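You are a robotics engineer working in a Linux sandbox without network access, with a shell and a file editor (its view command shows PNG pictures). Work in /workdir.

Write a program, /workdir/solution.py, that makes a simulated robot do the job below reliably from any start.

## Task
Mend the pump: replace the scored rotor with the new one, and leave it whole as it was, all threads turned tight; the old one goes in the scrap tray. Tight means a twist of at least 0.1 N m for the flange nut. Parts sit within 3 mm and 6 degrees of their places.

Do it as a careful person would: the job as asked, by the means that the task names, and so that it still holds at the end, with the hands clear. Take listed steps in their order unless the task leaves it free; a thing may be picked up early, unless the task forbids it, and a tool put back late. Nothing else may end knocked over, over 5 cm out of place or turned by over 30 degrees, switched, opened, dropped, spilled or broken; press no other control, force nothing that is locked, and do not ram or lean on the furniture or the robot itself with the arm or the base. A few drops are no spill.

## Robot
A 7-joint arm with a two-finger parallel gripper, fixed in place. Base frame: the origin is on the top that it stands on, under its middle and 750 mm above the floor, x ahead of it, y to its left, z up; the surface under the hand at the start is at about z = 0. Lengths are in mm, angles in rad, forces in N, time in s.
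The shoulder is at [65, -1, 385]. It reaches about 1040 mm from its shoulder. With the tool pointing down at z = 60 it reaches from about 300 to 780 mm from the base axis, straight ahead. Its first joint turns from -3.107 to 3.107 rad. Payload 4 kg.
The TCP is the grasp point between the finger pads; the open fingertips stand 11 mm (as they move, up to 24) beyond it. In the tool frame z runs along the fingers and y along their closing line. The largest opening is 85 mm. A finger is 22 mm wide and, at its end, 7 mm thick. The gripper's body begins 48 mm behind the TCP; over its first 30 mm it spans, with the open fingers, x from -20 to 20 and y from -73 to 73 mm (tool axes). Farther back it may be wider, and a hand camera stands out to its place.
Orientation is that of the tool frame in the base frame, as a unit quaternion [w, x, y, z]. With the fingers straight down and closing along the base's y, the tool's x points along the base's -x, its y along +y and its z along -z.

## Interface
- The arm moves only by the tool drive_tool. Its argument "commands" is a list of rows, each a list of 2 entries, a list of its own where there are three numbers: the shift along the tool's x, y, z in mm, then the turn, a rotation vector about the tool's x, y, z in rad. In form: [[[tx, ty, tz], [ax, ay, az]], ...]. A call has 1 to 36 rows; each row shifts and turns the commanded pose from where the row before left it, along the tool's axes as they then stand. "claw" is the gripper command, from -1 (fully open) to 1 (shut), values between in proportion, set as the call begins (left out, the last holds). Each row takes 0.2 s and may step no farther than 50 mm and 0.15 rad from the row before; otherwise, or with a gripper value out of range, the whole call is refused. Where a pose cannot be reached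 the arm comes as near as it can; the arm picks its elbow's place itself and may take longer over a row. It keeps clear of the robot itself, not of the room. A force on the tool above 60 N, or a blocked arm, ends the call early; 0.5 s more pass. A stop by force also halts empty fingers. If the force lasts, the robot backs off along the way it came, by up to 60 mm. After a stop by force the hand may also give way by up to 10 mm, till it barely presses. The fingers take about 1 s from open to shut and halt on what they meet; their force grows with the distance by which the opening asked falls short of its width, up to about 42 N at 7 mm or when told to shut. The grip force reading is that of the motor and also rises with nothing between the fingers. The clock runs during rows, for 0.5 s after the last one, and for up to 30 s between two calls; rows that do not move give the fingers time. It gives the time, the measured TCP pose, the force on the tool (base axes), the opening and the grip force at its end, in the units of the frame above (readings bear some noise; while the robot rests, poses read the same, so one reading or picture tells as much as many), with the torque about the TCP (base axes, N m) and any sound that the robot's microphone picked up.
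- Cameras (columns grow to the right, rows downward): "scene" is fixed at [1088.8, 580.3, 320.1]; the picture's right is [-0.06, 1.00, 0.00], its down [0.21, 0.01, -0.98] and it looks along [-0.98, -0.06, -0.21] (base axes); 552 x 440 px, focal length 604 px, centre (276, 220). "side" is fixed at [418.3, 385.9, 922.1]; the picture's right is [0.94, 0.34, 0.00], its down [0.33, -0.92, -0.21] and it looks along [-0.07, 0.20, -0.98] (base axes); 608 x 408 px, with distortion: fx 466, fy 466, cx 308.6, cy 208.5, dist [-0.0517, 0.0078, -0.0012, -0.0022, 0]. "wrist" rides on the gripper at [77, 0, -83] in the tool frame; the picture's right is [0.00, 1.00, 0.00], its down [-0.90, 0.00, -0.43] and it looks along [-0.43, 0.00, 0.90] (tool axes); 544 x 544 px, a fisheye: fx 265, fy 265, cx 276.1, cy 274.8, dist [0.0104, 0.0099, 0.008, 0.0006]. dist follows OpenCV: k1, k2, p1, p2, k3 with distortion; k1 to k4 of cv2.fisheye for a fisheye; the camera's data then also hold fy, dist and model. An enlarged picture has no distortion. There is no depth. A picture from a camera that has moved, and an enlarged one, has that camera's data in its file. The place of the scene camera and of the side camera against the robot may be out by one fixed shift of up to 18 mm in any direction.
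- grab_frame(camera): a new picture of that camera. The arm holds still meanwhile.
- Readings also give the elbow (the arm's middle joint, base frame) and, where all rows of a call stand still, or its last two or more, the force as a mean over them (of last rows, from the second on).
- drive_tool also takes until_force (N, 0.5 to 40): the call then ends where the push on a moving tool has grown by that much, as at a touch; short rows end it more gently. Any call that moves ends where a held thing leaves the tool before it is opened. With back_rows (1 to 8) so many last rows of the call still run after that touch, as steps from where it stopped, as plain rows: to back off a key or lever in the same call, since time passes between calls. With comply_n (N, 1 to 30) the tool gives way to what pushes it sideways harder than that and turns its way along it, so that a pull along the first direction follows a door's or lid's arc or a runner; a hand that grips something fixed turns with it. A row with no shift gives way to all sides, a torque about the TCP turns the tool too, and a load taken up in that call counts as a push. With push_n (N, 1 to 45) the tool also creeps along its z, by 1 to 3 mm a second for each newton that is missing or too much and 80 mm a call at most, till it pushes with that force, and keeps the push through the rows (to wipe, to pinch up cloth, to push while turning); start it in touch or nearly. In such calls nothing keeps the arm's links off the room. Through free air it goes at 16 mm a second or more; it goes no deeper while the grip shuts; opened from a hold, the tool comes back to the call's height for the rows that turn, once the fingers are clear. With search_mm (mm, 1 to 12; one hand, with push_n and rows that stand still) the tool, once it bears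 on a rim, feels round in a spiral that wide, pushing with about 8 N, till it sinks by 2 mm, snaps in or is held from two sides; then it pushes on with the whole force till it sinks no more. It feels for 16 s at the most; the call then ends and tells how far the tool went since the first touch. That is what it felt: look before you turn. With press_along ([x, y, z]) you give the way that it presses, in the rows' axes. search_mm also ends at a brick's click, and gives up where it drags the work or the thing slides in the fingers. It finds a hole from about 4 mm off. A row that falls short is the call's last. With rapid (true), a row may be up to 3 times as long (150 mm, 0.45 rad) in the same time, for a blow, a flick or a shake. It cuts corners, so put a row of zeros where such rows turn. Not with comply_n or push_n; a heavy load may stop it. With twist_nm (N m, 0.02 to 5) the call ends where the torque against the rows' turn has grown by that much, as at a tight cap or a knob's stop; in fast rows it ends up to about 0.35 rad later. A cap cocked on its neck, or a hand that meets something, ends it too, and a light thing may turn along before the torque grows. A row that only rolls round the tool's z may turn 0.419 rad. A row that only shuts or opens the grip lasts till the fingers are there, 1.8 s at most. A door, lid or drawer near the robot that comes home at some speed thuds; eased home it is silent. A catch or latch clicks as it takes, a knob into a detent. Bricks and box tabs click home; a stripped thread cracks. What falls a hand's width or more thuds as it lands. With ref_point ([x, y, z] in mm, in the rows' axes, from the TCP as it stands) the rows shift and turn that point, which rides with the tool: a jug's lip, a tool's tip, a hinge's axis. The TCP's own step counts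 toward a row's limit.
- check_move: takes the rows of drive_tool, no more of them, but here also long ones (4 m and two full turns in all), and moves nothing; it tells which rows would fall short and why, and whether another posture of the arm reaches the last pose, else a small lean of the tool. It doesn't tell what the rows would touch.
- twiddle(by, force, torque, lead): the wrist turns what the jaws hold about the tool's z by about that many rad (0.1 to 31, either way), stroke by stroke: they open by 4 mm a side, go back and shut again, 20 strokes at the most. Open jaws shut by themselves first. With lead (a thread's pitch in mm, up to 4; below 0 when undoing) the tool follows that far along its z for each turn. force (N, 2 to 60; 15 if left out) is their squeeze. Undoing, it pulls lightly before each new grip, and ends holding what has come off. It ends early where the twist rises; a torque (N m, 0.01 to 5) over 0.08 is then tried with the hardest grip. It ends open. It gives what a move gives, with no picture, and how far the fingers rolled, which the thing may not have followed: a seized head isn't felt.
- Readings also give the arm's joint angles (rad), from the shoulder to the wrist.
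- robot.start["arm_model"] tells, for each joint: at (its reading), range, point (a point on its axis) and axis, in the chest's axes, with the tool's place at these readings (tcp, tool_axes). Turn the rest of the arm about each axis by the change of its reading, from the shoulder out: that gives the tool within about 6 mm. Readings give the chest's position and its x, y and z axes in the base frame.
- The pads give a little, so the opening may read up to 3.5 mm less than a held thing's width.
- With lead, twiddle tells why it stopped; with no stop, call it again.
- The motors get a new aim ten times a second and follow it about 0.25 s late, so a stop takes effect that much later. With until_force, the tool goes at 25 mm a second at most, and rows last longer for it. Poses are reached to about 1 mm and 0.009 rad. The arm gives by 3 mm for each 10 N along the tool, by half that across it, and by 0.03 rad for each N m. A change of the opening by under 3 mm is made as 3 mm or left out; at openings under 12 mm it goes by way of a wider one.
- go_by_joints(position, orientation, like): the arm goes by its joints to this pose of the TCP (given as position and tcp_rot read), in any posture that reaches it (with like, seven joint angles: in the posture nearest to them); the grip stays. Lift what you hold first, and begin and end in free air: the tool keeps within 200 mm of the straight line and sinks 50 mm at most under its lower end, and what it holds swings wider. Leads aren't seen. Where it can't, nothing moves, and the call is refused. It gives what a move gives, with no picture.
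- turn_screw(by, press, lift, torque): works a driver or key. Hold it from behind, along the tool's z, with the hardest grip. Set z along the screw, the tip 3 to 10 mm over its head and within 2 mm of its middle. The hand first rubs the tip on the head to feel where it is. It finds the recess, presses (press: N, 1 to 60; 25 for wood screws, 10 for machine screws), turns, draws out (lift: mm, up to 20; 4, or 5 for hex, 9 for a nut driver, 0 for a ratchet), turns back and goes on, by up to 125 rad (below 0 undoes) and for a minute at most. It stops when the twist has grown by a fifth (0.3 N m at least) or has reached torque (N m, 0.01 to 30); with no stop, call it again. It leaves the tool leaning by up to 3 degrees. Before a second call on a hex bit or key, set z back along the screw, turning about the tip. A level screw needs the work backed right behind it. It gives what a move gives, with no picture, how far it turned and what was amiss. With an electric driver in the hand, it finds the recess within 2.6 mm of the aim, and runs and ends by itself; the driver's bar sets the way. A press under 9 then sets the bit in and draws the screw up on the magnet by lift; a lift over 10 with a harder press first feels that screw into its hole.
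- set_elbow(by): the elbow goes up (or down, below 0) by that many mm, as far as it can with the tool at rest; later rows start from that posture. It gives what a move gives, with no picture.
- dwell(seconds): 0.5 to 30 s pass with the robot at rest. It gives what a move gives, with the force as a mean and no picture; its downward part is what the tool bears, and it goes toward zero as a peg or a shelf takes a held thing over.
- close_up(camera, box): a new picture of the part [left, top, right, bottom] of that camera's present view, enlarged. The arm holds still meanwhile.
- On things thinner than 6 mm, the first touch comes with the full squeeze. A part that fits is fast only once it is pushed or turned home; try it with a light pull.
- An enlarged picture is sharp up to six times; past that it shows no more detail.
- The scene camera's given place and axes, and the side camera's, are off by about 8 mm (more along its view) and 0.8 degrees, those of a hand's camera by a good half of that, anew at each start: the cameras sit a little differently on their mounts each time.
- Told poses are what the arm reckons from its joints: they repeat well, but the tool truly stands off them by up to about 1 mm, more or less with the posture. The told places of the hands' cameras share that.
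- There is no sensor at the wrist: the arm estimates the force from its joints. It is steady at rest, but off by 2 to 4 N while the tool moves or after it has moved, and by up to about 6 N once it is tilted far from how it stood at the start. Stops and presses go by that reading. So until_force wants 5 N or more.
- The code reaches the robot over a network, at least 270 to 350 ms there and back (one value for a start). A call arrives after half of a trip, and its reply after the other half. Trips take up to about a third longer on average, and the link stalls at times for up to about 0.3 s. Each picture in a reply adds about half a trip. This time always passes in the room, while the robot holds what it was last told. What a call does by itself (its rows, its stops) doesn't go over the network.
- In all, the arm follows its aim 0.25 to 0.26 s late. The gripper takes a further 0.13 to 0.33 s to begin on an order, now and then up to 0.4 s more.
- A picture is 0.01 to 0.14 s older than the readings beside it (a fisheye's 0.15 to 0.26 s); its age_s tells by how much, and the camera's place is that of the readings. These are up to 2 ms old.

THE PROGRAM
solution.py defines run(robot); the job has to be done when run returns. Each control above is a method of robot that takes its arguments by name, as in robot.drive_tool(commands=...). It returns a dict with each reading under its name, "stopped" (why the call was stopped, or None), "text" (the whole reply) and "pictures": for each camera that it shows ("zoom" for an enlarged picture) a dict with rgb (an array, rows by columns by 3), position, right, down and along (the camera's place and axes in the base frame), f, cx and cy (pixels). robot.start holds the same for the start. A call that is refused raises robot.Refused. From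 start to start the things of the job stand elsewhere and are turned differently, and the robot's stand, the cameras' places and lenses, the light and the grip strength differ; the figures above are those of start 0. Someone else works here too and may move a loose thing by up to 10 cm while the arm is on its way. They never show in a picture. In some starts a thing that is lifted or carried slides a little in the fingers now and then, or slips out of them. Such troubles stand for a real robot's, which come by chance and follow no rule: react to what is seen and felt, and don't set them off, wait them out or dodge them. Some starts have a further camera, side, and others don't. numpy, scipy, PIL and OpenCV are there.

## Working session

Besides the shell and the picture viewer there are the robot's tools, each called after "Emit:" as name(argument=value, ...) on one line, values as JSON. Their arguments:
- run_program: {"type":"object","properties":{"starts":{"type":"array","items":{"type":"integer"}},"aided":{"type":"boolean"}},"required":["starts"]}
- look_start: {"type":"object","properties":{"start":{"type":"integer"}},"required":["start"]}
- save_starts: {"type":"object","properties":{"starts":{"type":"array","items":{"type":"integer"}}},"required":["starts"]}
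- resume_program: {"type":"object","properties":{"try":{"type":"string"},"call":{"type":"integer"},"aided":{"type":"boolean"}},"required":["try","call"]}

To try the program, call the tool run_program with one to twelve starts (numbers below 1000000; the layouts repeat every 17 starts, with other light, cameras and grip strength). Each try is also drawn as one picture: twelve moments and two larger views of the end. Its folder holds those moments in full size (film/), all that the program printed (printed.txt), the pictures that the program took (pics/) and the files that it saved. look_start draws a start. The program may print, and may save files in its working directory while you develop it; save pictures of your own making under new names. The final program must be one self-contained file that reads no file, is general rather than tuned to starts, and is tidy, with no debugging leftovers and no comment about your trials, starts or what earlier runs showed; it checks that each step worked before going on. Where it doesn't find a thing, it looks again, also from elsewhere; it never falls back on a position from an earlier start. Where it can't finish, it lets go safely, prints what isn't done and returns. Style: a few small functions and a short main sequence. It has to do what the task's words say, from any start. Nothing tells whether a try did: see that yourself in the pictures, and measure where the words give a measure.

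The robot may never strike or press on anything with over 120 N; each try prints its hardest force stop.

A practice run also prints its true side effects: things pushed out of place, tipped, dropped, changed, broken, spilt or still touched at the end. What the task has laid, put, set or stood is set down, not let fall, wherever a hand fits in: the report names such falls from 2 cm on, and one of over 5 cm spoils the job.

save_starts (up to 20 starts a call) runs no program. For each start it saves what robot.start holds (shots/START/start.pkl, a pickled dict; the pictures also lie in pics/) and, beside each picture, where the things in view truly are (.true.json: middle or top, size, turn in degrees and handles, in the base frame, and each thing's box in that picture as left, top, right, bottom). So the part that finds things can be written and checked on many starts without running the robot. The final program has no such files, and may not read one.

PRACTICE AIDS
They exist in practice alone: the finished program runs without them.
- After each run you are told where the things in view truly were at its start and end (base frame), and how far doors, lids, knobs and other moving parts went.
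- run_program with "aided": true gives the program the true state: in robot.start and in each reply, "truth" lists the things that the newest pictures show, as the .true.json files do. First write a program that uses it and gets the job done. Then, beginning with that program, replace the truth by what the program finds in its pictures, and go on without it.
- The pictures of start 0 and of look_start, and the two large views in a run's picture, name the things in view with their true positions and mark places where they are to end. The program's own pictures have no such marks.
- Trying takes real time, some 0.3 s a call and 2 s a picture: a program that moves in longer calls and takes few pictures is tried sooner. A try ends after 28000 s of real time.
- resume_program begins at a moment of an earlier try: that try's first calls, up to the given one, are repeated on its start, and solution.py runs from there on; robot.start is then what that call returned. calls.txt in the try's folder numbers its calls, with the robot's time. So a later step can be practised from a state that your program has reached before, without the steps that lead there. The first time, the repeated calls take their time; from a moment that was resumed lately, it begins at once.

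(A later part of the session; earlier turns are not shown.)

```bash
cd /workdir; cat src/c_vision.py
```

```text
# ---------------------------------------------------------------- pictures

CAMERA = (77, 0, 83)
SURE, LIKELY = 0.6, 0.5
MOUNT_PLAY = (4, 3, 7, 0.008, 0.008, 0.008)
Fit = namedtuple('Fit', 'where share edges')


def finger_reach(opening):
    """How far the fingertips stand beyond the TCP."""
    return 24.6 - 13.6 * (opening / 85) ** 2.6


def in_hand(points, opening):
    """Which points, given in the hand's frame, lie within its fingers or its body."""
    x, side, back = points[..., 0], abs(points[..., 1]), points[..., 2] + finger_reach(opening) + 1
    gap = side - opening / 2
    fingers = (back > 0) & (gap > -0.7) & (gap < 9 + 0.6 * back) & (abs(x) < 12.5 + back / 8)
    return fingers | ((back > 68) & (side < 75) & (x > -45) & (x < 110))


def edge_field(rgb):
    """Colour gradients as complex numbers, squared so that either side may be the brighter."""
    soft = cv2.GaussianBlur(np.sqrt(rgb.astype(np.float32) + 8), (0, 0), 0.9)
    slope = cv2.Sobel(soft, -1, 1, 0) + 1j * cv2.Sobel(soft, -1, 0, 1)
    return ((slope / 8) ** 2).sum(2).astype(np.complex64)


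def is_table(rgb):
    red, green, blue = np.moveaxis(rgb + 5.0, -1, 0)
    return (green ** 2 > 1.13 * red * blue) & (green > red) & (green > 0.92 * blue) & (green < 1.5 * blue)


def has_colour(rgb, colour):
    ratios = (rgb[..., 1:] + 5.0) / (rgb[..., :2] + 5.0)
    return ((ratios > colour[0]) & (ratios < colour[1])).all(-1) & (rgb.max(-1) > 40) & ~is_table(rgb)


def blur(mask, cells):
    return cv2.GaussianBlur(mask.astype(np.float32), (0, 0), cells)


def sample(image, pixels):
    return cv2.remap(image, pixels.astype(np.float32), None, cv2.INTER_LINEAR)


class View:
    """A picture of the hand camera, with the hand's pose and the error of the camera's mount."""

    def __init__(self, picture, tool, opening, mount):
        self.picture, self.rgb, self.tool, self.opening = picture, picture['rgb'], tool, opening
        self.told = pose((apply(tool, CAMERA) + picture['position']) / 2)
        self.told[:3, :3] = np.transpose([picture[axis] for axis in ('right', 'down', 'along')])
        self.field = edge_field(self.rgb)[..., None].view(np.float32)
        self.floor = -np.inf
        self.remount(mount)

    def remount(self, mount):
        seat = self.tool @ shift(*CAMERA)
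        camera = seat @ pose(mount[:3], mount[3:]) @ inv(seat) @ self.told
        self.eye, self.to_camera = camera[:3, 3], inv(camera)

    def project(self, points):
        lens, local = self.picture, apply(self.to_camera, points)
        off_axis = norm(local[..., :2], axis=-1, keepdims=True) + 1e-9
        angle = np.arctan2(off_axis, local[..., 2:])
        if lens.get('model') == 'fisheye':
            radius = angle * np.polyval([*lens['dist'][::-1], 1], angle ** 2)
        else:
            radius = np.tan(np.minimum(angle, 1.5))
        return local[..., :2] / off_axis * radius * lens['f'] + [lens['cx'], lens['cy']]

    def shows(self, points):
        """Which points lie in the picture and the lens's circle, above the floor, not behind the hand."""
        pixels = self.project(points)
        shown = ((pixels > 3) & (pixels < np.array(self.rgb.shape[1::-1]) - 4)).all(-1)
        shown &= (unit(points - self.eye) @ self.to_camera[2, :3] > 0.46) & (points[..., 2] > self.floor)
        eye, rays = apply(inv(self.tool), self.eye), (points - self.eye) @ self.tool[:3, :3]
        for x in (12, 4, -4, -12):
            part_way = (x - eye[0]) / np.minimum(rays[..., :1], -1e-6)
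            shown &= (part_way[..., 0] > 1) | ~in_hand(eye + part_way * rays, self.opening)
        return shown

    def scale(self, point):
        """Pixels for each mm at this point."""
        return self.picture['f'] / norm(point - self.eye)

    def plan(self, points, step):
        """The colours at a grid of points with this step."""
        soft = blur(self.rgb, max(0.4 * step * self.scale(points.mean((0, 1))), 0.1))
        return sample(soft, self.project(points))

    def at_level(self, points, z):
        """Where the lines of sight through these points meet a level."""
        rays = points - self.eye
        return self.eye + rays * (z - self.eye[2]) / rays[..., 2:]

    def outline(self, shape, where):
        """The shape's edges that this picture shows, evenly spread, as points and directions."""
        points, ways = shape.edges(apply(inv(where), self.eye))
        placed = apply(where, points)
        shown = np.flatnonzero(self.shows(placed))
        cells = np.round(self.project(placed[shown]) / self.scale(where[:3, 3]) / shape.spacing)
        shown = shown[np.unique(cells @ [1, 1j], return_index=True)[1]]
        return points[shown], ways[shown]

    def match(self, shape, where, reach):
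        """Pairs the shape's edge points with the picture's edges that lie within reach of them."""
        points, ways = self.outline(shape, where)
        if len(points) < 10:
            return np.zeros((0, 3)), np.zeros((0, 2)), np.zeros((0, 2)), 10
        pixels = self.project(apply(where, points))
        across = unit(self.project(apply(where, points + 0.01 * ways)) - pixels)[:, ::-1] * [1, -1]
        scale = self.scale(where[:3, 3])
        span = max(reach * scale, 1.2)
        offsets = np.arange(-np.ceil(span), np.ceil(span) + 0.1, 0.5)
        field = sample(self.field, pixels[:, None] + offsets[:, None] * across[:, None]) @ [1, 1j]
        power = (field * (across @ [1, -1j])[:, None] ** 2).real
        left, mid, right = (np.sqrt(power.clip(0))[:, i:len(offsets) - 2 + i] for i in range(3))
        peaks = (mid > left) & (mid >= right) & (mid > 0.07) & (power > 0.8 * abs(field))[:, 1:-1]
        merit = peaks * np.minimum(mid, 0.4) * np.exp(-2 * (offsets[1:-1] / span) ** 2)
        best = np.arange(len(points)), merit.argmax(1)
        bend = np.minimum(left[best] - 2 * mid[best] + right[best], -1e-6)
        offset = offsets[best[1] + 1] + (left[best] - right[best]) / bend / 4
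        found = (merit[best] > 0) & (abs(offset) < span)
        targets = pixels + offset[:, None] * across
        return points[found], targets[found], across[found] / scale, len(points)


def grid(middle, half, step):
    """A level square of points round the middle; rows run along y and columns along x."""
    line = step * np.arange(-half, half + 1)
    return np.dstack([*np.meshgrid(line, line), np.zeros((len(line),) * 2)]) + middle


def search(views, shape, turns, footings, span):
    """Slides the shape, in each rotation, over level squares; gives the most promising poses."""
    step = shape.size / 20
    slide, margin = int(span / step) + 1, 32
    tallest = max((np.ptp(shape.rims[:, :3] @ turn[2, :3]) for turn in turns), default=0)
    heights, matches = 3 * step * np.arange(tallest / step / 3 + 1), []
    for footing in footings:
        layers = [grid(footing + height * UP, slide + margin, step) for height in heights]
        fields = np.array([[edge_field(view.plan(layer, step)) for layer in layers] for view in views])
        stacks = sliding_window_view(fields / (abs(fields) + 0.1), (2 * slide + 1,) * 2, (2, 3))
        for turn in turns:
            guess = pose(footing - shape.footing(turn)) @ turn
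            score = np.zeros((2 * slide + 1,) * 2)
            for view, stack in zip(views, stacks):
                points, ways = view.outline(shape, guess)
                if len(points) < 10:
                    continue
                ends = apply(guess, [points, points + 0.01 * ways])
                layer = abs(ends[0, :, 2:] - footing[2] - heights).argmin(1)
                spots = (view.at_level(ends, footing[2] + heights[layer, None]) - footing)[..., :2]
                cells = np.clip(np.round(spots[0] / step).astype(int) + margin, 0, 2 * margin)
                weights = -(unit(spots[1] - spots[0]) @ [1, -1j]).astype(np.complex64) ** 2
                score += np.tensordot(weights, stack[layer, cells[:, 1], cells[:, 0]], 1).real / len(points)
            row, column = np.unravel_index(score.argmax(), score.shape)
            matches.append((score.max(), shift((column - slide) * step, (row - slide) * step) @ guess))
    matches.sort(key=lambda match: -match[0])
    return [where for _, where in matches[:int(5 + 2.5 * len(matches) ** 0.5)]]


def fit(views, shape, where, play, reach):
    """Refines a pose within the play of its three shifts and turns; gives the share confirmed too."""
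    play, change = np.array(play, float), np.zeros(6)

    def misses(by):
        now = where @ pose(by[:3], by[3:])
        return np.concatenate([((view.project(apply(now, points)) - targets) * across).sum(1)
                               for view, (points, targets, across, _) in zip(views, matches)])

    for radius in np.geomspace(reach, 0.35, 10):
        matches = [view.match(shape, where @ pose(change[:3], change[3:]), radius) for view in views]
        miss = misses(change)
        slopes = np.array([(misses(change + 1e-4 * axis) - miss) / 1e-4 for axis in np.eye(6)])
        weighted = slopes * 3000 / (len(miss) + 1) / (1 + (2.5 * miss / radius) ** 2)
        change -= np.linalg.solve(weighted @ slopes.T + np.diag(play ** -2),
                                  weighted @ miss + change / play ** 2)
    edges = sum(match[3] for match in matches)
    return Fit(where @ pose(change[:3], change[3:]), sum(len(match[0]) for match in matches) / edges, edges)


def coloured(view, part, where):
    """Whether the picture shows the part's colour at that pose."""
    points = view.outline(part.shape, where)[0] * [0.85, 0.85, 1]
    if len(points) < 10:
        return False
    return has_colour(sample(view.rgb, view.project(apply(where, points))[None]), part.colour).mean() > 0.25


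def recognise(views, part, guesses):
    """The pose near any of these guesses that explains most, and the share of its edges confirmed."""
    for reach, keep in ((part.shape.size / 7, 5), (part.shape.size / 20, 1)):
        fits = [fit(views, part.shape, where, part.play, reach) for where in guesses]
        fits = sorted((found for found in fits if coloured(views[-1], part, found.where)),
                      key=lambda found: found.edges * (0.35 - found.share))[:keep]
        guesses = [found.where for found in fits]
    return fits[0][:2] if fits else (None, 0)


def likely_places(view, part):
    """Blobs of the part's colour, of about its size and with table round them, best first."""
    points = grid([*view.eye[:2], 10], 200, 3)
    rgb, shown, cells = view.plan(points, 3), view.shows(points), part.shape.radius / 5
    mask = has_colour(rgb, part.colour) & shown
    blobs = (blur(mask, cells) - blur(mask, 2 * cells)) * (blur(is_table(rgb), cells + 14) > 0.2)
    peaks = (blobs > 0.06) & (blobs == cv2.dilate(blobs, np.ones((int(3 * cells) * 2 + 1,) * 2)))
    places, merits = points[peaks], blobs[peaks]
    if part.where is not None:
        merits = merits / (100 + norm(places - part.footing(), axis=1)) ** 2
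    return places[np.argsort(-merits)]


def solve_mount(views, sightings):
    """The error of the camera's mount that makes these sightings of the shut pump agree."""
    points = PUMP.rims[::8, :3]
    seen = [view.project(apply(where, points)) for view, where in zip(views, sightings)]

    def misses(x):
        where = pose((x[6], x[7], 0), (0, 0, x[8]))
        for view in views:
            view.remount(x[:6])
        errors = [(view.project(apply(where, points)) - pixels) / view.scale(where[:3, 3])
                  for view, pixels in zip(views, seen)]
        return np.r_[np.ravel(errors) / np.sqrt(len(points)), 0.1 * x[:6] / MOUNT_PLAY]

    start = np.r_[np.zeros(6), sightings[0][:2, 3], yaw_of(sightings[0])]
    x = least_squares(misses, start, x_scale='jac').x
    return x[:6], pose((x[6], x[7], 0), (0, 0, x[8])), norm(misses(x)) / np.sqrt(len(views))
```

```bash
cd /workdir; cat src/d_hand.py src/e_bench.py
```

```text
# ---------------------------------------------------------------- the hand

FLIP = pose(turn=(np.pi, 0, 0))
STILL = [[0, 0, 0], [0, 0, 0]]


class Mishap(Exception):
    """A step went wrong; another try may mend it."""


def down(place, heading, lean=0.0):
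    """The hand pointing down with its camera toward the heading and its wrist leaning away."""
    return pose(place) @ spin(heading) @ tip(-lean)


class Hand:
    """The arm. The hand's frame sits at the TCP, with z back up the fingers and x toward the camera."""

    def __init__(self, robot):
        self.robot, self.mount = robot, np.zeros(6)
        self.load, self.grasp, self.held_width, self.strength = None, None, 0, 30
        model = robot.start['arm_model']
        joints = np.array(model['point'])
        self.shoulder = joints[0] * [1, 1, 0] + robot.start['chest position']
        self.arm_length = norm(joints[3] - joints[1]) + norm(joints[5] - joints[3])
        self.wrist = UP * norm(joints[5] - model['tcp'])
        self.note(robot.start)
        self.aim = self.tool
        self.lens = View(robot.start['pictures']['wrist'], self.tool, self.opening, self.mount)

    def note(self, reply):
        """Takes in the readings of a reply and notices a lost load."""
        turn = Rotation.from_quat(np.roll(reply['tcp_rot'], -1)).as_rotvec()
        self.tool = pose(reply['position'], turn) @ FLIP
        if reply['stopped']:
            self.aim = self.tool
        self.opening, self.roll = reply['width'], reply['joint angles'][6]
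        if self.load:
            self.load.where = self.tool @ self.grasp
            if self.opening < self.held_width - 6:
                self.load, self.aim = None, self.tool
                raise Mishap('it slipped out of the fingers')
        return reply

    def azimuth(self, place):
        return np.arctan2(place[1] - self.shoulder[1], place[0] - self.shoulder[0])

    def reaches(self, target):
        """Whether the elbow and the last joint allow this pose."""
        wrist = apply(target, self.wrist)
        out, roll = wrist - self.shoulder, wrap(yaw_of(target) - self.azimuth(wrist))
        return norm(out[:2]) > 260 and norm(out) < self.arm_length - 12 and abs(roll) < 2.75

    def rows_to(self, target, step):
        """Rows along a straight line, turning the way round that the last joint allows."""
        start, line = self.aim, target[:3, 3] - self.aim[:3, 3]
        turn = wrap(yaw_of(target) - yaw_of(start))
        if abs(turn) > 0.3:
            here, there = self.azimuth(start[:3, 3]), self.azimuth(target[:3, 3])
            roll = self.roll + wrap(yaw_of(start) - here - self.roll)
            turn = wrap(yaw_of(target) - there) - roll + wrap(there - here)
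        lean = turn_of(inv(spin(turn) @ start) @ target)
        count = int(max(norm(line) / step, (abs(turn) + norm(lean)) / 0.14)) + 1
        path = [pose(start[:3, 3] + part * line) @ spin(part * turn) @ pose(-start[:3, 3]) @ start
                @ pose(turn=part * lean) @ FLIP for part in np.linspace(0, 1, count + 1)]
        steps = [inv(before) @ after for before, after in zip(path, path[1:])]
        return [[step[:3, 3].tolist(), turn_of(step).tolist()] for step in steps]

    def go(self, target, step=35, touch=0):
        """Moves to a pose. Given a force of touch, it stops at that and tells whether it did."""
        rows = self.rows_to(target, step) + [STILL] * (0 if touch else 2)
        options, self.aim = {'until_force': touch} if touch else {}, target
        for first in range(0, len(rows), 36):
            reply = self.note(self.robot.drive_tool(commands=rows[first:first + 36], **options))
            if reply['stopped'] and touch:
                return True
            if reply['stopped']:
                raise Mishap(reply['stopped'])
        lag = inv(target) @ self.tool
        if norm(lag[:3, 3]) > 8 + touch / 2:
            self.aim = self.tool
            raise Mishap('the arm fell short')
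        if not touch:
            self.aim = target @ pose(0.4 * lag[:3, 3], 0.4 * turn_of(lag))
        return False

    def jaws(self, opening):
        return self.note(self.robot.drive_tool(commands=[STILL], claw=1 - 2 * min(opening, 85) / 85))

    def open(self, opening):
        self.load = None
        self.jaws(opening)

    def hold(self, part):
        """Shuts the fingers on a part and notes how it lies in them."""
        self.strength = self.jaws(0)['grip_force']
        if not part.width - 3 < self.opening < part.width + 6:
            self.open(self.opening + 12)
            raise Mishap('the fingers missed it')
        self.load, self.grasp, self.held_width = part, inv(self.tool) @ part.where, self.opening

    def twiddle(self, by, **options):
        """Turns a nut on its thread; gives the reason for stopping, if any."""
        reply = self.note(self.robot.twiddle(by=by, lead=PITCH * np.sign(by), force=30, **options))
        self.aim = self.tool
        return reply['stopped'] or ''

    def look(self, point=None, radius=0):
        """A picture: the whole view, or the part within a radius of a point, enlarged."""
        self.note(self.robot.dwell(seconds=0.6))
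        if point is None:
            reply = self.robot.grab_frame(camera='wrist')
        else:
            self.lens.remount(self.mount)
            point = apply(self.lens.tool @ inv(self.tool), point)
            size = np.array(self.lens.rgb.shape[1::-1])
            half = np.clip(radius * self.lens.scale(point), 45, size.min() / 3)
            middle = np.clip(self.lens.project(point), half, size - half)
            box = np.r_[middle - half, middle + half].astype(int).tolist()
            reply = self.robot.close_up(camera='wrist', box=box)
        return View(next(iter(reply['pictures'].values())), self.tool, self.opening, self.mount)

    def check_load(self):
        """Looks at how the held part lies in the fingers now."""
        part = self.load
        view = self.look(part.middle(), part.shape.size + 8)
        turns = [self.tool @ tip(angle) @ self.grasp for angle in (-0.3, -0.15, 0, 0.15, 0.3)]
        footings = [part.footing() + z * UP for z in (-4, 0, 4)]
        where, share = recognise([view], part, turns + search([view], part.shape, turns, footings, 8))
        if share < LIKELY:
            raise Mishap('it cannot be made out in the fingers')
        part.where, self.grasp = where, inv(self.tool) @ where


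# ---------------------------------------------------------------- the bench

LEVELS = (0, TRAY_FLOOR, BODY_TOP, COVER_TOP)


def sits(part, seat):
    return norm(part.where[:3, 3] - seat[:3, 3]) < 3 and tilt_of(part.where) < 0.07


class Bench:
    """What is known of the job. The pump's frame has x along the studs and free table toward -y."""

    def __init__(self, hand):
        self.hand, self.heading, self.failed = hand, yaw_of(hand.tool), []
        self.table = grid(hand.shoulder * [1, 1, 0], 200, 4)
        self.bare = np.zeros(self.table.shape[:2], bool)
        self.pump = Part('pump', PUMP, STEEL_OR_BLUE)
        self.ring = Part('outer ring', RING, STEEL, play=LEVEL)
        self.tray = Part('scrap tray', TRAY, RED, play=LEVEL)
        self.cover = Part('cover', COVER, STEEL, 32, 12, tumble=1.1)
        self.old = Part('scored rotor', ROTOR, BROWN, 14, 32.5, (0, 0.6, 1.85), 2.6)
        self.new = Part('new rotor', ROTOR, STEEL, 14, 32.5, (0, 0.6, 1.85), 2.6)
        self.nuts = [Part(f'nut {number}', NUT, BRASS, 13, 3.8, (0, 1.8, np.pi), 3) for number in (1, 2)]

    def others(self, part):
        things = [self.tray, self.cover, self.old, self.new, *self.nuts]
        return [thing for thing in things if thing is not part and thing.where is not None]

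    def obstacles(self, part):
        """Points on the edges of all known things but this one."""
        things = [(thing.shape, thing.where) for thing in self.others(part)] + [(BODY, self.pump.where)]
        return np.vstack([apply(where, shape.rims[:, :3]) for shape, where in things])

    def travel(self, target):
        """Goes up, across and down to a pose, high enough to clear what lies on the way."""
        hand, load = self.hand, self.hand.load
        start, level = hand.tool, max(hand.tool[2, 3], target[2, 3])
        if self.pump.where is not None and apart(start, target) > 3:
            points, path = self.obstacles(load), np.linspace(start[:2, 3], target[:2, 3], 40)
            width = load.shape.radius + 18 if load else 70
            near = norm(points[:, None, :2] - path, axis=2).min(1) < width
            hang = max(end[2, 3] - load.shape.footing(end @ hand.grasp)[2] if load else 30
                       for end in (start, target))
            level = max(level, points[near, 2].max(initial=35) + 7 + max(hang, 28))
        for stop in (shift(z=level - start[2, 3]) @ start, shift(z=level - target[2, 3]) @ target, target):
            if not np.allclose(stop, hand.tool, atol=np.array([0.02, 0.02, 0.02, 1.5])):
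                hand.go(stop, step=15 if load else 40)

    def lookout(self, place, height=330):
        """A pose high over a place, drawn in toward the robot as far as its reach asks."""
        out = (place - self.hand.shoulder) * [1, 1, 0]
        place = self.hand.shoulder * [1, 1, 0] + unit(out) * np.clip(norm(out), 350, 560)
        return down(place + height * UP, self.heading)

    def vantage(self, place, back):
        """A pose for a close look at a place, so far back toward the camera's side."""
        target = down([*place[:2], 135], self.heading) @ shift(x=back)
        if self.hand.reaches(target):
            return target
        return down([*place[:2], 10], self.hand.azimuth(place), 0.5) @ shift(x=back - 40, z=130)

    def survey(self):
        """Takes a whole picture and notes where it shows bare table."""
        view = self.hand.look()
        shown = view.shows(self.table) & (norm(self.table - view.eye, axis=-1) < 1.8 * view.eye[2])
        self.bare[shown] = is_table(view.plan(self.table, 4))[shown]
        return view

    def two_views(self, point, radius):
        """Enlarged pictures of a point from two sides, with the fingers out of the way."""
        views = []
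        for back in (60, 0):
            self.travel(self.vantage(point, back))
            if self.hand.opening < 80:
                self.hand.open(85)
            views.append(self.hand.look(point, radius))
        return views

    def pick_out(self, views, part, turns, footings, span):
        """Recognises a part, but takes no other known part of its kind for it."""
        guesses = search(views, part.shape, turns, footings, span)
        where, share = recognise(views, part, guesses + [part.where] * (part.where is not None))
        twins = [other for other in self.others(part) if other.colour == part.colour]
        if share and any(norm(other.where[:3, 3] - where[:3, 3]) < 6 for other in twins):
            return None, 0
        return where, share

    def examine(self, part, needed):
        """Looks closely where the part should be; notes its pose and tells whether it is there."""
        shape = part.shape
        views = self.two_views(part.middle(), shape.size + 8)
        if sits(part, self.pump.where @ shift(z=ROTOR_SEAT)):
            for view in views:
                view.floor = BODY_TOP - 4
        turns = [part.where @ turn for turn in shape.turns([0])]
        where, share = self.pick_out(views, part, turns, [part.footing()], 8)
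        if share > needed:
            part.where = where
        return share > needed

    def look_round(self, part):
        """Seeks the part round its noted place: at rest, then in the pump, then lying anyhow."""
        shape, place, best = part.shape, part.footing() * [1, 1, 0], LIKELY
        views = self.two_views(place + 30 * UP, shape.size + 50)
        askew = shape.turns(np.arange(0.25, part.tumble, 0.25))
        trials = [(shape.turns(part.tilts), [place + z * UP for z in LEVELS], 50),
                  (askew, [place + z * UP for z in range(0, 70, 12)], 50)]
        if shape is ROTOR and apart(part.where, self.pump.where) < 70:
            cavity = [apply(self.pump.where, z * UP) for z in (ROTOR_SEAT, CAVITY_FLOOR)]
            trials.insert(1, (shape.turns([0]) + askew, cavity, 20))
        for turns, footings, span in trials:
            where, share = self.pick_out(views, part, turns, footings, span)
            if share > best:
                part.where, best = where, share
            if best > SURE:
                return

    def sightings(self, part, lookouts):
        """Poses at which the part seems to be, as seen from one high pose after another."""
        shape = part.shape
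        turns, levels = shape.turns(part.tilts), LEVELS[::2] if part.tumble else [0]
        for lookout in lookouts:
            self.travel(lookout)
            for place in likely_places(self.survey(), part)[:6]:
                self.travel(lookout)
                view = self.hand.look(place, shape.size + 35)
                footings = [view.at_level(place, z + shape.height / 3) * [1, 1, 0] + z * UP for z in levels]
                where, share = self.pick_out([view], part, turns, footings, 10 + shape.size / 2)
                if share > LIKELY and view.shows(apply(where, UP * shape.height / 2)[None]).all():
                    if 280 < norm((where[:3, 3] - self.hand.shoulder)[:2]) < 950:
                        yield where

    def confirm(self, part, doubt=False):
        """Whether the part is at or near its noted place. One that may have tumbled is sought first."""
        if not doubt and tilt_of(part.where) < 0.2 and self.examine(part, SURE):
            return True
        self.look_round(part)
        return self.examine(part, LIKELY)

    def locate(self, part, doubt=False):
        """Finds a part: about where it was last, else anywhere on the table."""
        if part.where is not None and self.confirm(part, doubt):
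            return
        places = apply(self.pump.where, [(-100, 0, 0), (60, -120, 0), (-250, -60, 0), (-60, -280, 0)])
        for part.where in self.sightings(part, map(self.lookout, places)):
            if self.confirm(part):
                return
        raise Mishap('it is nowhere to be seen')

    def free_spot(self, wish, room, nearest):
        """A place on the free side, near a wish in the pump's frame, with about so much room round it."""
        reach = norm((self.table - self.hand.shoulder)[..., :2], axis=-1)
        local = apply(inv(self.pump.where), self.table)
        usable = (reach > nearest) & (reach < 670) & (local[..., 1] < 0)
        spots, taken = self.table[usable], KDTree(self.obstacles(self.hand.load)[:, :2])
        clear = 4 * cv2.distanceTransform(self.bare.astype(np.uint8), cv2.DIST_L2, 5)[usable]
        clear = np.minimum(clear, taken.query(spots[:, :2])[0])
        best = (norm(local[usable] - wish, axis=1) + 30 * np.maximum(room - clear, 0)).argmin()
        if clear[best] < 0.6 * room:
            raise Mishap('there is no free table to set it on')
        return spots[best]
```

```bash
cd /workdir; cat src/f_job.py; cat dev/build.py dev/mkresume.py dev/tr.sh
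```

```text
# ---------------------------------------------------------------- handling parts

def grasp_pose(part, back, side):
    """The hand, with these z and y axes, holding the part by what stands above its shoulder."""
    axis, target = part.where[:3, 2], np.eye(4)
    target[:3, :3] = np.transpose([np.cross(side, back), side, back])
    slant = np.arccos(np.clip(back @ axis, -1, 1))
    corner = apply(part.where, UP * part.shoulder) + max(11 - 14 * slant, -5) * np.cross(axis, side)
    target = pose(corner) @ target @ shift(11, 0, finger_reach(part.width))
    tips = [(x, y, -finger_reach(part.width)) for x in (-11, 11) for y in (-part.width, part.width)]
    sunk = part.footing()[2] + 1.5 - apply(target, tips)[:, 2].min()
    return target @ shift(z=max(sunk, 0) / back[2])


def grasp_choices(bench, part, first):
    """Grasps in order of merit: along the part's axis, from straight above, then from the sides."""
    axis, folds = part.where[:3, 2], part.shape.folds

    def across(backs):
        return [grasp_pose(part, back, unit(np.cross(back, axis))) @ spin(half)
                for half in (0, np.pi) for back in backs if abs(back @ axis) < 0.99]

    sides = [(part.where @ spin(2 * np.pi * fold / folds))[:3, 0] for fold in range(folds)]
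    along = [grasp_pose(part, axis * np.sign(axis[2]), side) for side in sides if abs(axis[2]) > 0.8]
    along.sort(key=lambda at: abs(wrap(yaw_of(at) - bench.heading)))
    leans = [down(UP, way, lean)[:3, 2] for lean in (0.3, 0.55) for way in np.arange(8) * np.pi / 4]
    return across(first)[:1] + along + across([UP]) + across(leans)


def plan_grasp(bench, part, first):
    """The best grasp in reach that has not failed before, is clear and keeps to the free side."""
    points, to_pump = bench.obstacles(part), inv(bench.pump.where)
    limit = max(apply(to_pump, part.footing())[1] + 35, 100)

    def drawbacks(at):
        failures = sum(np.allclose(at, old, atol=np.array([0.25, 0.25, 0.25, 10])) for old in bench.failed)
        overhang = apply(to_pump @ at, [(110, 0, 83), (0, 0, 250)])[:, 1].max() - limit
        return 30 * failures + in_hand(apply(inv(at), points), part.width + 13).sum() + max(overhang, 0)

    grasps = list(filter(bench.hand.reaches, grasp_choices(bench, part, first)))
    if not grasps:
        raise Mishap('it is out of reach')
    return min(grasps, key=drawbacks)


def approach(bench, part, first=()):
    """Brings the open fingers round the part, noting on the way where the table is free."""
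    hand = bench.hand
    if tilt_of(part.where) < 0.05:
        part.where = pose(part.where[:3, 3]) @ spin(yaw_of(part.where))
    bench.survey()
    target = plan_grasp(bench, part, first)
    bench.failed.append(target)
    hand.open(part.width + 13)
    bench.travel(target @ shift(z=35))
    if hand.go(target, step=5, touch=10):
        raise Mishap('the fingers met something on the way down')


def take(bench, part, first=()):
    approach(bench, part, first)
    bench.hand.hold(part)
    bench.failed.pop()


def set_down(bench, place, heading, lean):
    """Lowers the load onto a place till it bears, and lets go."""
    hand, attitude = bench.hand, down((0, 0, 0), heading, lean)
    target = pose(place - hand.load.shape.footing(attitude @ hand.grasp)) @ attitude
    bench.travel(shift(z=35) @ target)
    if hand.go(shift(z=10) @ target, step=5, touch=10):
        raise Mishap('something is in the way of setting it down')
    hand.go(shift(z=-7) @ target, step=1.5, touch=6)
    hand.open(hand.opening + 14)


def put_aside(bench):
    """Sets the load on free table, turned as near to upright as the hand can lean."""
    hand, pump = bench.hand, bench.pump.where
    slant = np.arctan2(hand.grasp[0, 2], hand.grasp[2, 2])
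    if abs(slant) < 0.2:
        along = np.clip(apply(inv(pump), hand.load.footing())[0], -50, 50)
        spot = bench.free_spot((1.6 * along, -90, 0), max(hand.load.shape.radius + 12, 45), 380)
        set_down(bench, spot, bench.heading, slant)
    else:
        spot = bench.free_spot((0, -230, 0), 100, 510)
        heading, lean = hand.azimuth(spot), 0 if -2.6 < slant < 0 else min(abs(slant), 1.15)
        set_down(bench, apply(down(spot, heading), (50, 0, 0)), heading, lean)


def line_up(bench, seat, height):
    """Holds the load so high over its seat; gives the hand's pose at which it will be seated."""
    hand = bench.hand
    turn = bench.heading + yaw_of(hand.grasp) - yaw_of(seat)
    seat = seat @ spin(turn - wrap(turn, hand.load.shape.folds))
    bench.travel(shift(z=height) @ seat @ inv(hand.grasp))
    hand.check_load()
    if tilt_of(hand.grasp) > 0.2:
        raise Mishap('it has tipped in the fingers')
    target = seat @ inv(hand.grasp)
    hand.go(shift(z=height) @ target)
    return target


def insert(bench, part, seat, height):
    """Takes a part and pushes it home from above; one that can't be held straight is stood up."""
    hand = bench.hand
    take(bench, part)
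    if tilt_of(hand.grasp) > 0.2:
        return put_aside(bench)
    for _ in range(3):
        target = line_up(bench, seat, height)
        hand.go(shift(z=-13) @ target, step=1.5, touch=18)
        if part.where[2, 3] < seat[2, 3] + 2:
            return hand.open(part.width + 14)
    raise Mishap('it does not go home')


def pursue(bench, part, done, step):
    """Repeats a step, looking for the part afresh each time, until it is seen to be done."""
    mishaps, doubt = 0, False
    for _ in range(24):
        try:
            if bench.hand.load:
                put_aside(bench)
            bench.locate(part, doubt)
            if done():
                return
            doubt = False
            step()
        except Mishap as mishap:
            print(f'{part.name}: {mishap}')
            mishaps, doubt = mishaps + 1, True
            if mishaps == 8:
                break
    raise Mishap(f'the {part.name} did not get to its place')


# ---------------------------------------------------------------- the job's steps

def find_pump(bench):
    """Finds the pump from high up, swinging round if need be, and faces it from its free side."""
    hand = bench.hand
    high, axis = shift(z=380 - hand.tool[2, 3]) @ hand.tool, pose(hand.shoulder)
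    lookouts = [axis @ spin(angle) @ inv(axis) @ high for angle in (0, -0.5, 0, 0.5, -0.3, -1, 0.3, 1)]
    for where in bench.sightings(bench.pump, lookouts):
        bench.travel(bench.lookout(where[:3, 3], 380))
        view = hand.look(apply(where, 40 * UP), 140)
        footings = [where[:3, 3] * [1, 1, 0]]
        where, share = bench.pick_out([view], bench.pump, PUMP.turns([0]), footings, 40)
        if share > LIKELY:
            break
    else:
        raise Mishap('the pump is nowhere to be seen')
    view = hand.look()
    turned = [pose([*where[:2, 3], 0]) @ spin(yaw_of(where) + half) for half in (0, np.pi)]
    sides = [apply(at, grid((0, -190, 0), 20, 5)) for at in turned]
    free = [is_table(view.plan(side, 5))[view.shows(side)].mean() for side in sides]
    bench.pump.where = turned[int(free[1] > free[0])]
    bench.heading = yaw_of(bench.pump.where) - np.pi / 2
    bench.travel(bench.lookout(where[:3, 3], 380))


def calibrate_camera(bench):
    """Looks at the pump from several poses, to learn its true pose and the camera's."""
    hand, pump, views, sightings = bench.hand, bench.pump, [], []
    for x, z, turn in ((-40, 260, 0), (0, 200, 2.8), (0, 125, 2.8), (0, 125, 1.4), (45, 125, 0), (-45, 125, 0)):
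        target = down(apply(pump.where, (x, 0, z)), bench.heading + turn)
        bench.travel(target)
        view = hand.look(apply(pump.where, 40 * UP), 110)
        footings = [pump.footing() + z * UP for z in (-10, 0, 10)]
        where, share = recognise([view], pump, search([view], PUMP, [pump.where], footings, 30))
        if share > SURE:
            views.append(view)
            sightings.append(where)
            pump.where = pose([*where[:2, 3], 0]) @ spin(yaw_of(where))
    if len(views) < 5:
        raise Mishap('the pump cannot be made out from near')
    for _ in range(3):
        hand.mount, pump.where, spread = solve_mount(views, sightings)
        sightings = [fit([view], PUMP, pump.where, (5, 5, 5, 0.005, 0.005, 0.05), 2)[0] for view in views]
    if spread > 1:
        raise Mishap('the looks at the pump do not agree')
    bench.heading = yaw_of(pump.where) - np.pi / 2
    bench.cover.where, bench.old.where = pump.where @ shift(z=BODY_TOP), pump.where @ shift(z=ROTOR_SEAT)
    for nut, x in zip(bench.nuts, STUDS):
        nut.where = pump.where @ shift(x, 0, COVER_TOP)


def find_rotor_and_tray(bench):
    for part in (bench.new, bench.tray):
        pursue(bench, part, lambda: True, None)


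def on_stud(bench, nut):
    """The foot of the stud on which the nut is, if it is on one."""
    for x in STUDS:
        stud = bench.pump.where @ shift(x, 0, COVER_TOP)
        if apart(nut.where, stud) < 2 and nut.where[2, 3] > COVER_TOP - 2 and tilt_of(nut.where) < 0.2:
            return stud
    return None


def take_off(bench, part):
    """Takes a nut or the cover off the pump and stands it on the table."""
    hand = bench.hand

    def step():
        if part.shape is NUT and on_stud(bench, part) is not None:
            approach(bench, part)
            if 'come off' not in hand.twiddle(-31):
                part.where = shift(z=hand.tool[2, 3] - NUT_HANG - part.where[2, 3]) @ part.where
                return
            part.where = hand.tool @ shift(z=-NUT_HANG) @ spin(np.pi / 2)
            hand.hold(part)
            hand.go(shift(z=6) @ hand.tool)
            hand.check_load()
        else:
            take(bench, part)
        put_aside(bench)

    pursue(bench, part, lambda: part.where[2, 3] < 2.5 and tilt_of(part.where) < 0.07, step)


def take_off_nuts(bench):
    for nut in bench.nuts:
        take_off(bench, nut)


def take_off_cover(bench):
    take_off(bench, bench.cover)


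def scrap_old_rotor(bench):
    """Sets the scored rotor in the tray, the hand leaning so as to reach that far."""
    hand, rotor, tray = bench.hand, bench.old, bench.tray

    def step():
        heading = hand.azimuth(tray.footing())
        take(bench, rotor, [down(UP, heading, 0.5)[:3, 2]] if tilt_of(rotor.where) < 0.2 else [])
        bench.travel(down(tray.footing() + 115 * UP, heading, 0.5) @ shift(x=-30))
        view = hand.look(tray.footing(), 200)
        where, share = recognise([view], tray, search([view], TRAY, TRAY.turns([0]), [tray.footing()], 110))
        if share < LIKELY:
            raise Mishap('the tray is not where it was')
        tray.where = where
        set_down(bench, apply(down(where[:3, 3], heading), (-12, 0, TRAY_FLOOR)), heading, 0.5)

    def done():
        if apart(rotor.where, bench.pump.where) > 60:
            bench.locate(tray)
        inside = abs(apply(inv(tray.where), rotor.footing())) < (55, 60, TRAY_FLOOR + 4)
        return inside.all()

    pursue(bench, rotor, done, step)


def meshing_seat(bench):
    """The pose in which a rotor meshes with the outer ring as that now lies."""
    pump, ring = bench.pump.where, bench.ring
    bench.travel(bench.vantage(pump[:3, 3], -45))
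    view = bench.hand.look(apply(pump, UP * BODY_TOP), 40)
    guesses = search([view], RING, RING.turns([0]), [apply(pump, UP * (BODY_TOP - 1))], 5)
    where, share = recognise([view], ring, guesses)
    if share > LIKELY:
        ring.where = where
    if ring.where is None:
        raise Mishap('the outer ring cannot be made out')
    local = inv(pump) @ ring.where
    meshing_side = np.pi if local[0, 3] > 0 else 0
    return pump @ shift(z=ROTOR_SEAT) @ spin(wrap(yaw_of(local) - meshing_side, 7) * 7 / 6)


def fit_new_rotor(bench):
    def step():
        seat = meshing_seat(bench)
        bench.locate(bench.new)
        insert(bench, bench.new, seat, 28)

    pursue(bench, bench.new, lambda: sits(bench.new, bench.pump.where @ shift(z=ROTOR_SEAT)), step)


def fit_cover(bench):
    seat = bench.pump.where @ shift(z=BODY_TOP)
    pursue(bench, bench.cover, lambda: sits(bench.cover, seat), lambda: insert(bench, bench.cover, seat, 48))


def start_nut(bench, nut, stud):
    """Takes a loose nut and sets it on the end of a stud; tells whether it is ready to be turned."""
    hand = bench.hand
    take(bench, nut)
    if tilt_of(hand.grasp) > 0.2:
        return put_aside(bench)
    target = line_up(bench, stud, 14)
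    if norm(hand.grasp[:2, 3]) > 1.5 or tilt_of(hand.grasp) > 0.08:
        raise Mishap('it is off the axis of the fingers')
    if not hand.go(shift(z=3) @ target, step=0.7, touch=5):
        raise Mishap('it did not meet the stud')
    hand.load = None
    return True


def fit_nut(bench, nut, x):
    """Runs a nut down its stud and tightens it, with a torque that the grip can bear."""
    hand, stud, tight = bench.hand, bench.pump.where @ shift(x, 0, COVER_TOP), False

    def step():
        nonlocal tight
        if tight:
            tight = False
            return take_off(bench, nut)
        if on_stud(bench, nut) is not None:
            approach(bench, nut)
        elif not start_nut(bench, nut, stud):
            return
        torque = float(np.clip(0.006 * hand.strength, 0.14, 0.24))
        tight = all('torque' in hand.twiddle(by, torque=torque) for by in (31, 1))
        nut.where = shift(z=max(hand.tool[2, 3] - NUT_HANG - COVER_TOP, 0)) @ stud

    pursue(bench, nut, lambda: tight and sits(nut, stud), step)


def fit_nuts(bench):
    for nut, x in zip(bench.nuts, STUDS):
        fit_nut(bench, nut, x)


def clear_hand(bench):
    """Sets down whatever is still held and lifts the hand away."""
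    try:
        if bench.hand.load:
            put_aside(bench)
        bench.hand.go(shift(z=max(220 - bench.hand.tool[2, 3], 1)) @ bench.hand.tool)
    except Mishap as mishap:
        print(f'The hand is not clear: {mishap}')


STEPS = [find_pump, calibrate_camera, find_rotor_and_tray, take_off_nuts, take_off_cover,
         scrap_old_rotor, fit_new_rotor, fit_cover, fit_nuts]


def run(robot):
    bench, to_do = Bench(Hand(robot)), list(STEPS)
    try:
        while to_do:
            to_do[0](bench)
            to_do.pop(0)
        print('The pump is mended.')
    except (Mishap, robot.Refused) as trouble:
        names = ', '.join(step.__name__.replace('_', ' ') for step in to_do)
        print(f'Stopped, as {trouble}. Not done: {names}.')
    clear_hand(bench)
import sys,glob
s=''.join(open(f).read() for f in sorted(glob.glob('/workdir/src/*.py')))
for extra in sys.argv[1:]: s+=open(f'/workdir/dev/{extra}.py').read()
compile(s,'s','exec'); open('/workdir/solution.py','w').write(s); print(len(s.split('\n')),'lines')
"""mkresume.py RUN:CALL:FIRST:LAST ...: writes dev/resume.py with the states at these calls"""
import sys,base64,zlib,os,re
sys.path.insert(0,'/workdir/dev')
from L import *
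states={}
for spec in sys.argv[1:]:
    run,call,first,last=spec.split(':'); call=int(call)
    g=Log(run); start=int(run.split('start')[1].split('_')[0])
    st=pickle.load(open(f'/workdir/shots/{start}/start.pkl','rb'))
    model=st['arm_model']; chest=st['chest position']
    table=grid((np.array(model['point'][0])*[1,1,0]+chest)*[1,1,0],200,4); bare=np.zeros(table.shape[:2],bool)
    W={'cover':g.P@shift(z=36),'scored rotor':g.P@shift(z=13),'nut 1':g.P@shift(-50,0,45),'nut 2':g.P@shift(50,0,45)}
    for i,e in enumerate(g.L):
        if e['call']>call: break
        mount=e['mount']
        if e['pic'].get('model')=='fisheye':
            v=g.v(i); sh=v.shows(table)&(norm(table-v.eye,axis=-1)<1.8*v.eye[2]); bare[sh]=is_table(v.plan(table,4))[sh]
        for n,r,*_ in e['res']:
            if r[1]>0.5 and n!='pump': W[n]=r[0]
    for l in open(f'/workdir/runs/{run}/trace.txt'):
        m=re.match(r'\d+  DROP (.*) \[(\S+) (\S+) (\S+) .* call (\d+)',l)
        if m and call-3<=int(m[5])<=call: W[m[1]]=g.P@shift(*map(float,m.groups()[1:4]))
    W['pump']=g.P
    clock=float([l for l in open(f'/workdir/runs/{run}/calls.txt') if l.startswith(f'{call} ')][0].split()[1])
    print(spec,clock,{n:g.rel(w) for n,w in W.items()})
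    states[clock]=(call,first,last,model,mount.tolist(),{n:w.tolist() for n,w in W.items()},np.packbits(bare).tobytes())
blob=base64.b64encode(zlib.compress(pickle.dumps(states))).decode()
open('/workdir/dev/resume.py','w').write(f'''

import base64 as _b64, zlib as _z
_states = _pk.loads(_z.decompress(_b64.b64decode({blob!r})))
_run1 = run
def run(robot):
    _N[0], _a, _b, _model, _mount, _W, _bare = _states[min(_states, key=lambda c: abs(c - robot.start['clock']))]
    def _restore(bench):
        bench.hand.mount = np.array(_mount)
        for p in [bench.pump, bench.ring, bench.tray, bench.cover, bench.old, bench.new, *bench.nuts]:
            if p.name in _W: p.where = np.array(_W[p.name])
        bench.heading = yaw_of(bench.pump.where) - np.pi / 2
        bench.bare[:] = np.unpackbits(np.frombuffer(_bare, np.uint8))[:bench.bare.size].reshape(bench.bare.shape)
    _names = [s.__name__ for s in STEPS]
    STEPS[:] = [_restore] + STEPS[_names.index(_a):_names.index(_b or _a) + 1]
    r = robot.dwell(seconds=0.5); r = dict(r); r['pictures'] = robot.grab_frame(camera='wrist')['pictures']; r['arm_model'] = _model; r['stopped'] = None
    _N[0] += 2
    class R:
        start, Refused = r, robot.Refused
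        def __getattr__(s, n): return getattr(robot, n)
    _run1(R())
''')
os.system('python3 /workdir/dev/build.py debug resume')
#!/bin/bash
# run t0 t1
awk -v a=$2 -v b=$3 '$1>=a && $1<=b' /workdir/runs/$1/trace.txt | sed -e 's/the force on the tool changed by as much as was asked.*/TOUCH/' -e 's/; the commanded pose is now the measured one//' -e 's/ cpu [0-9]*//' | cut -c1-${4:-150}
```

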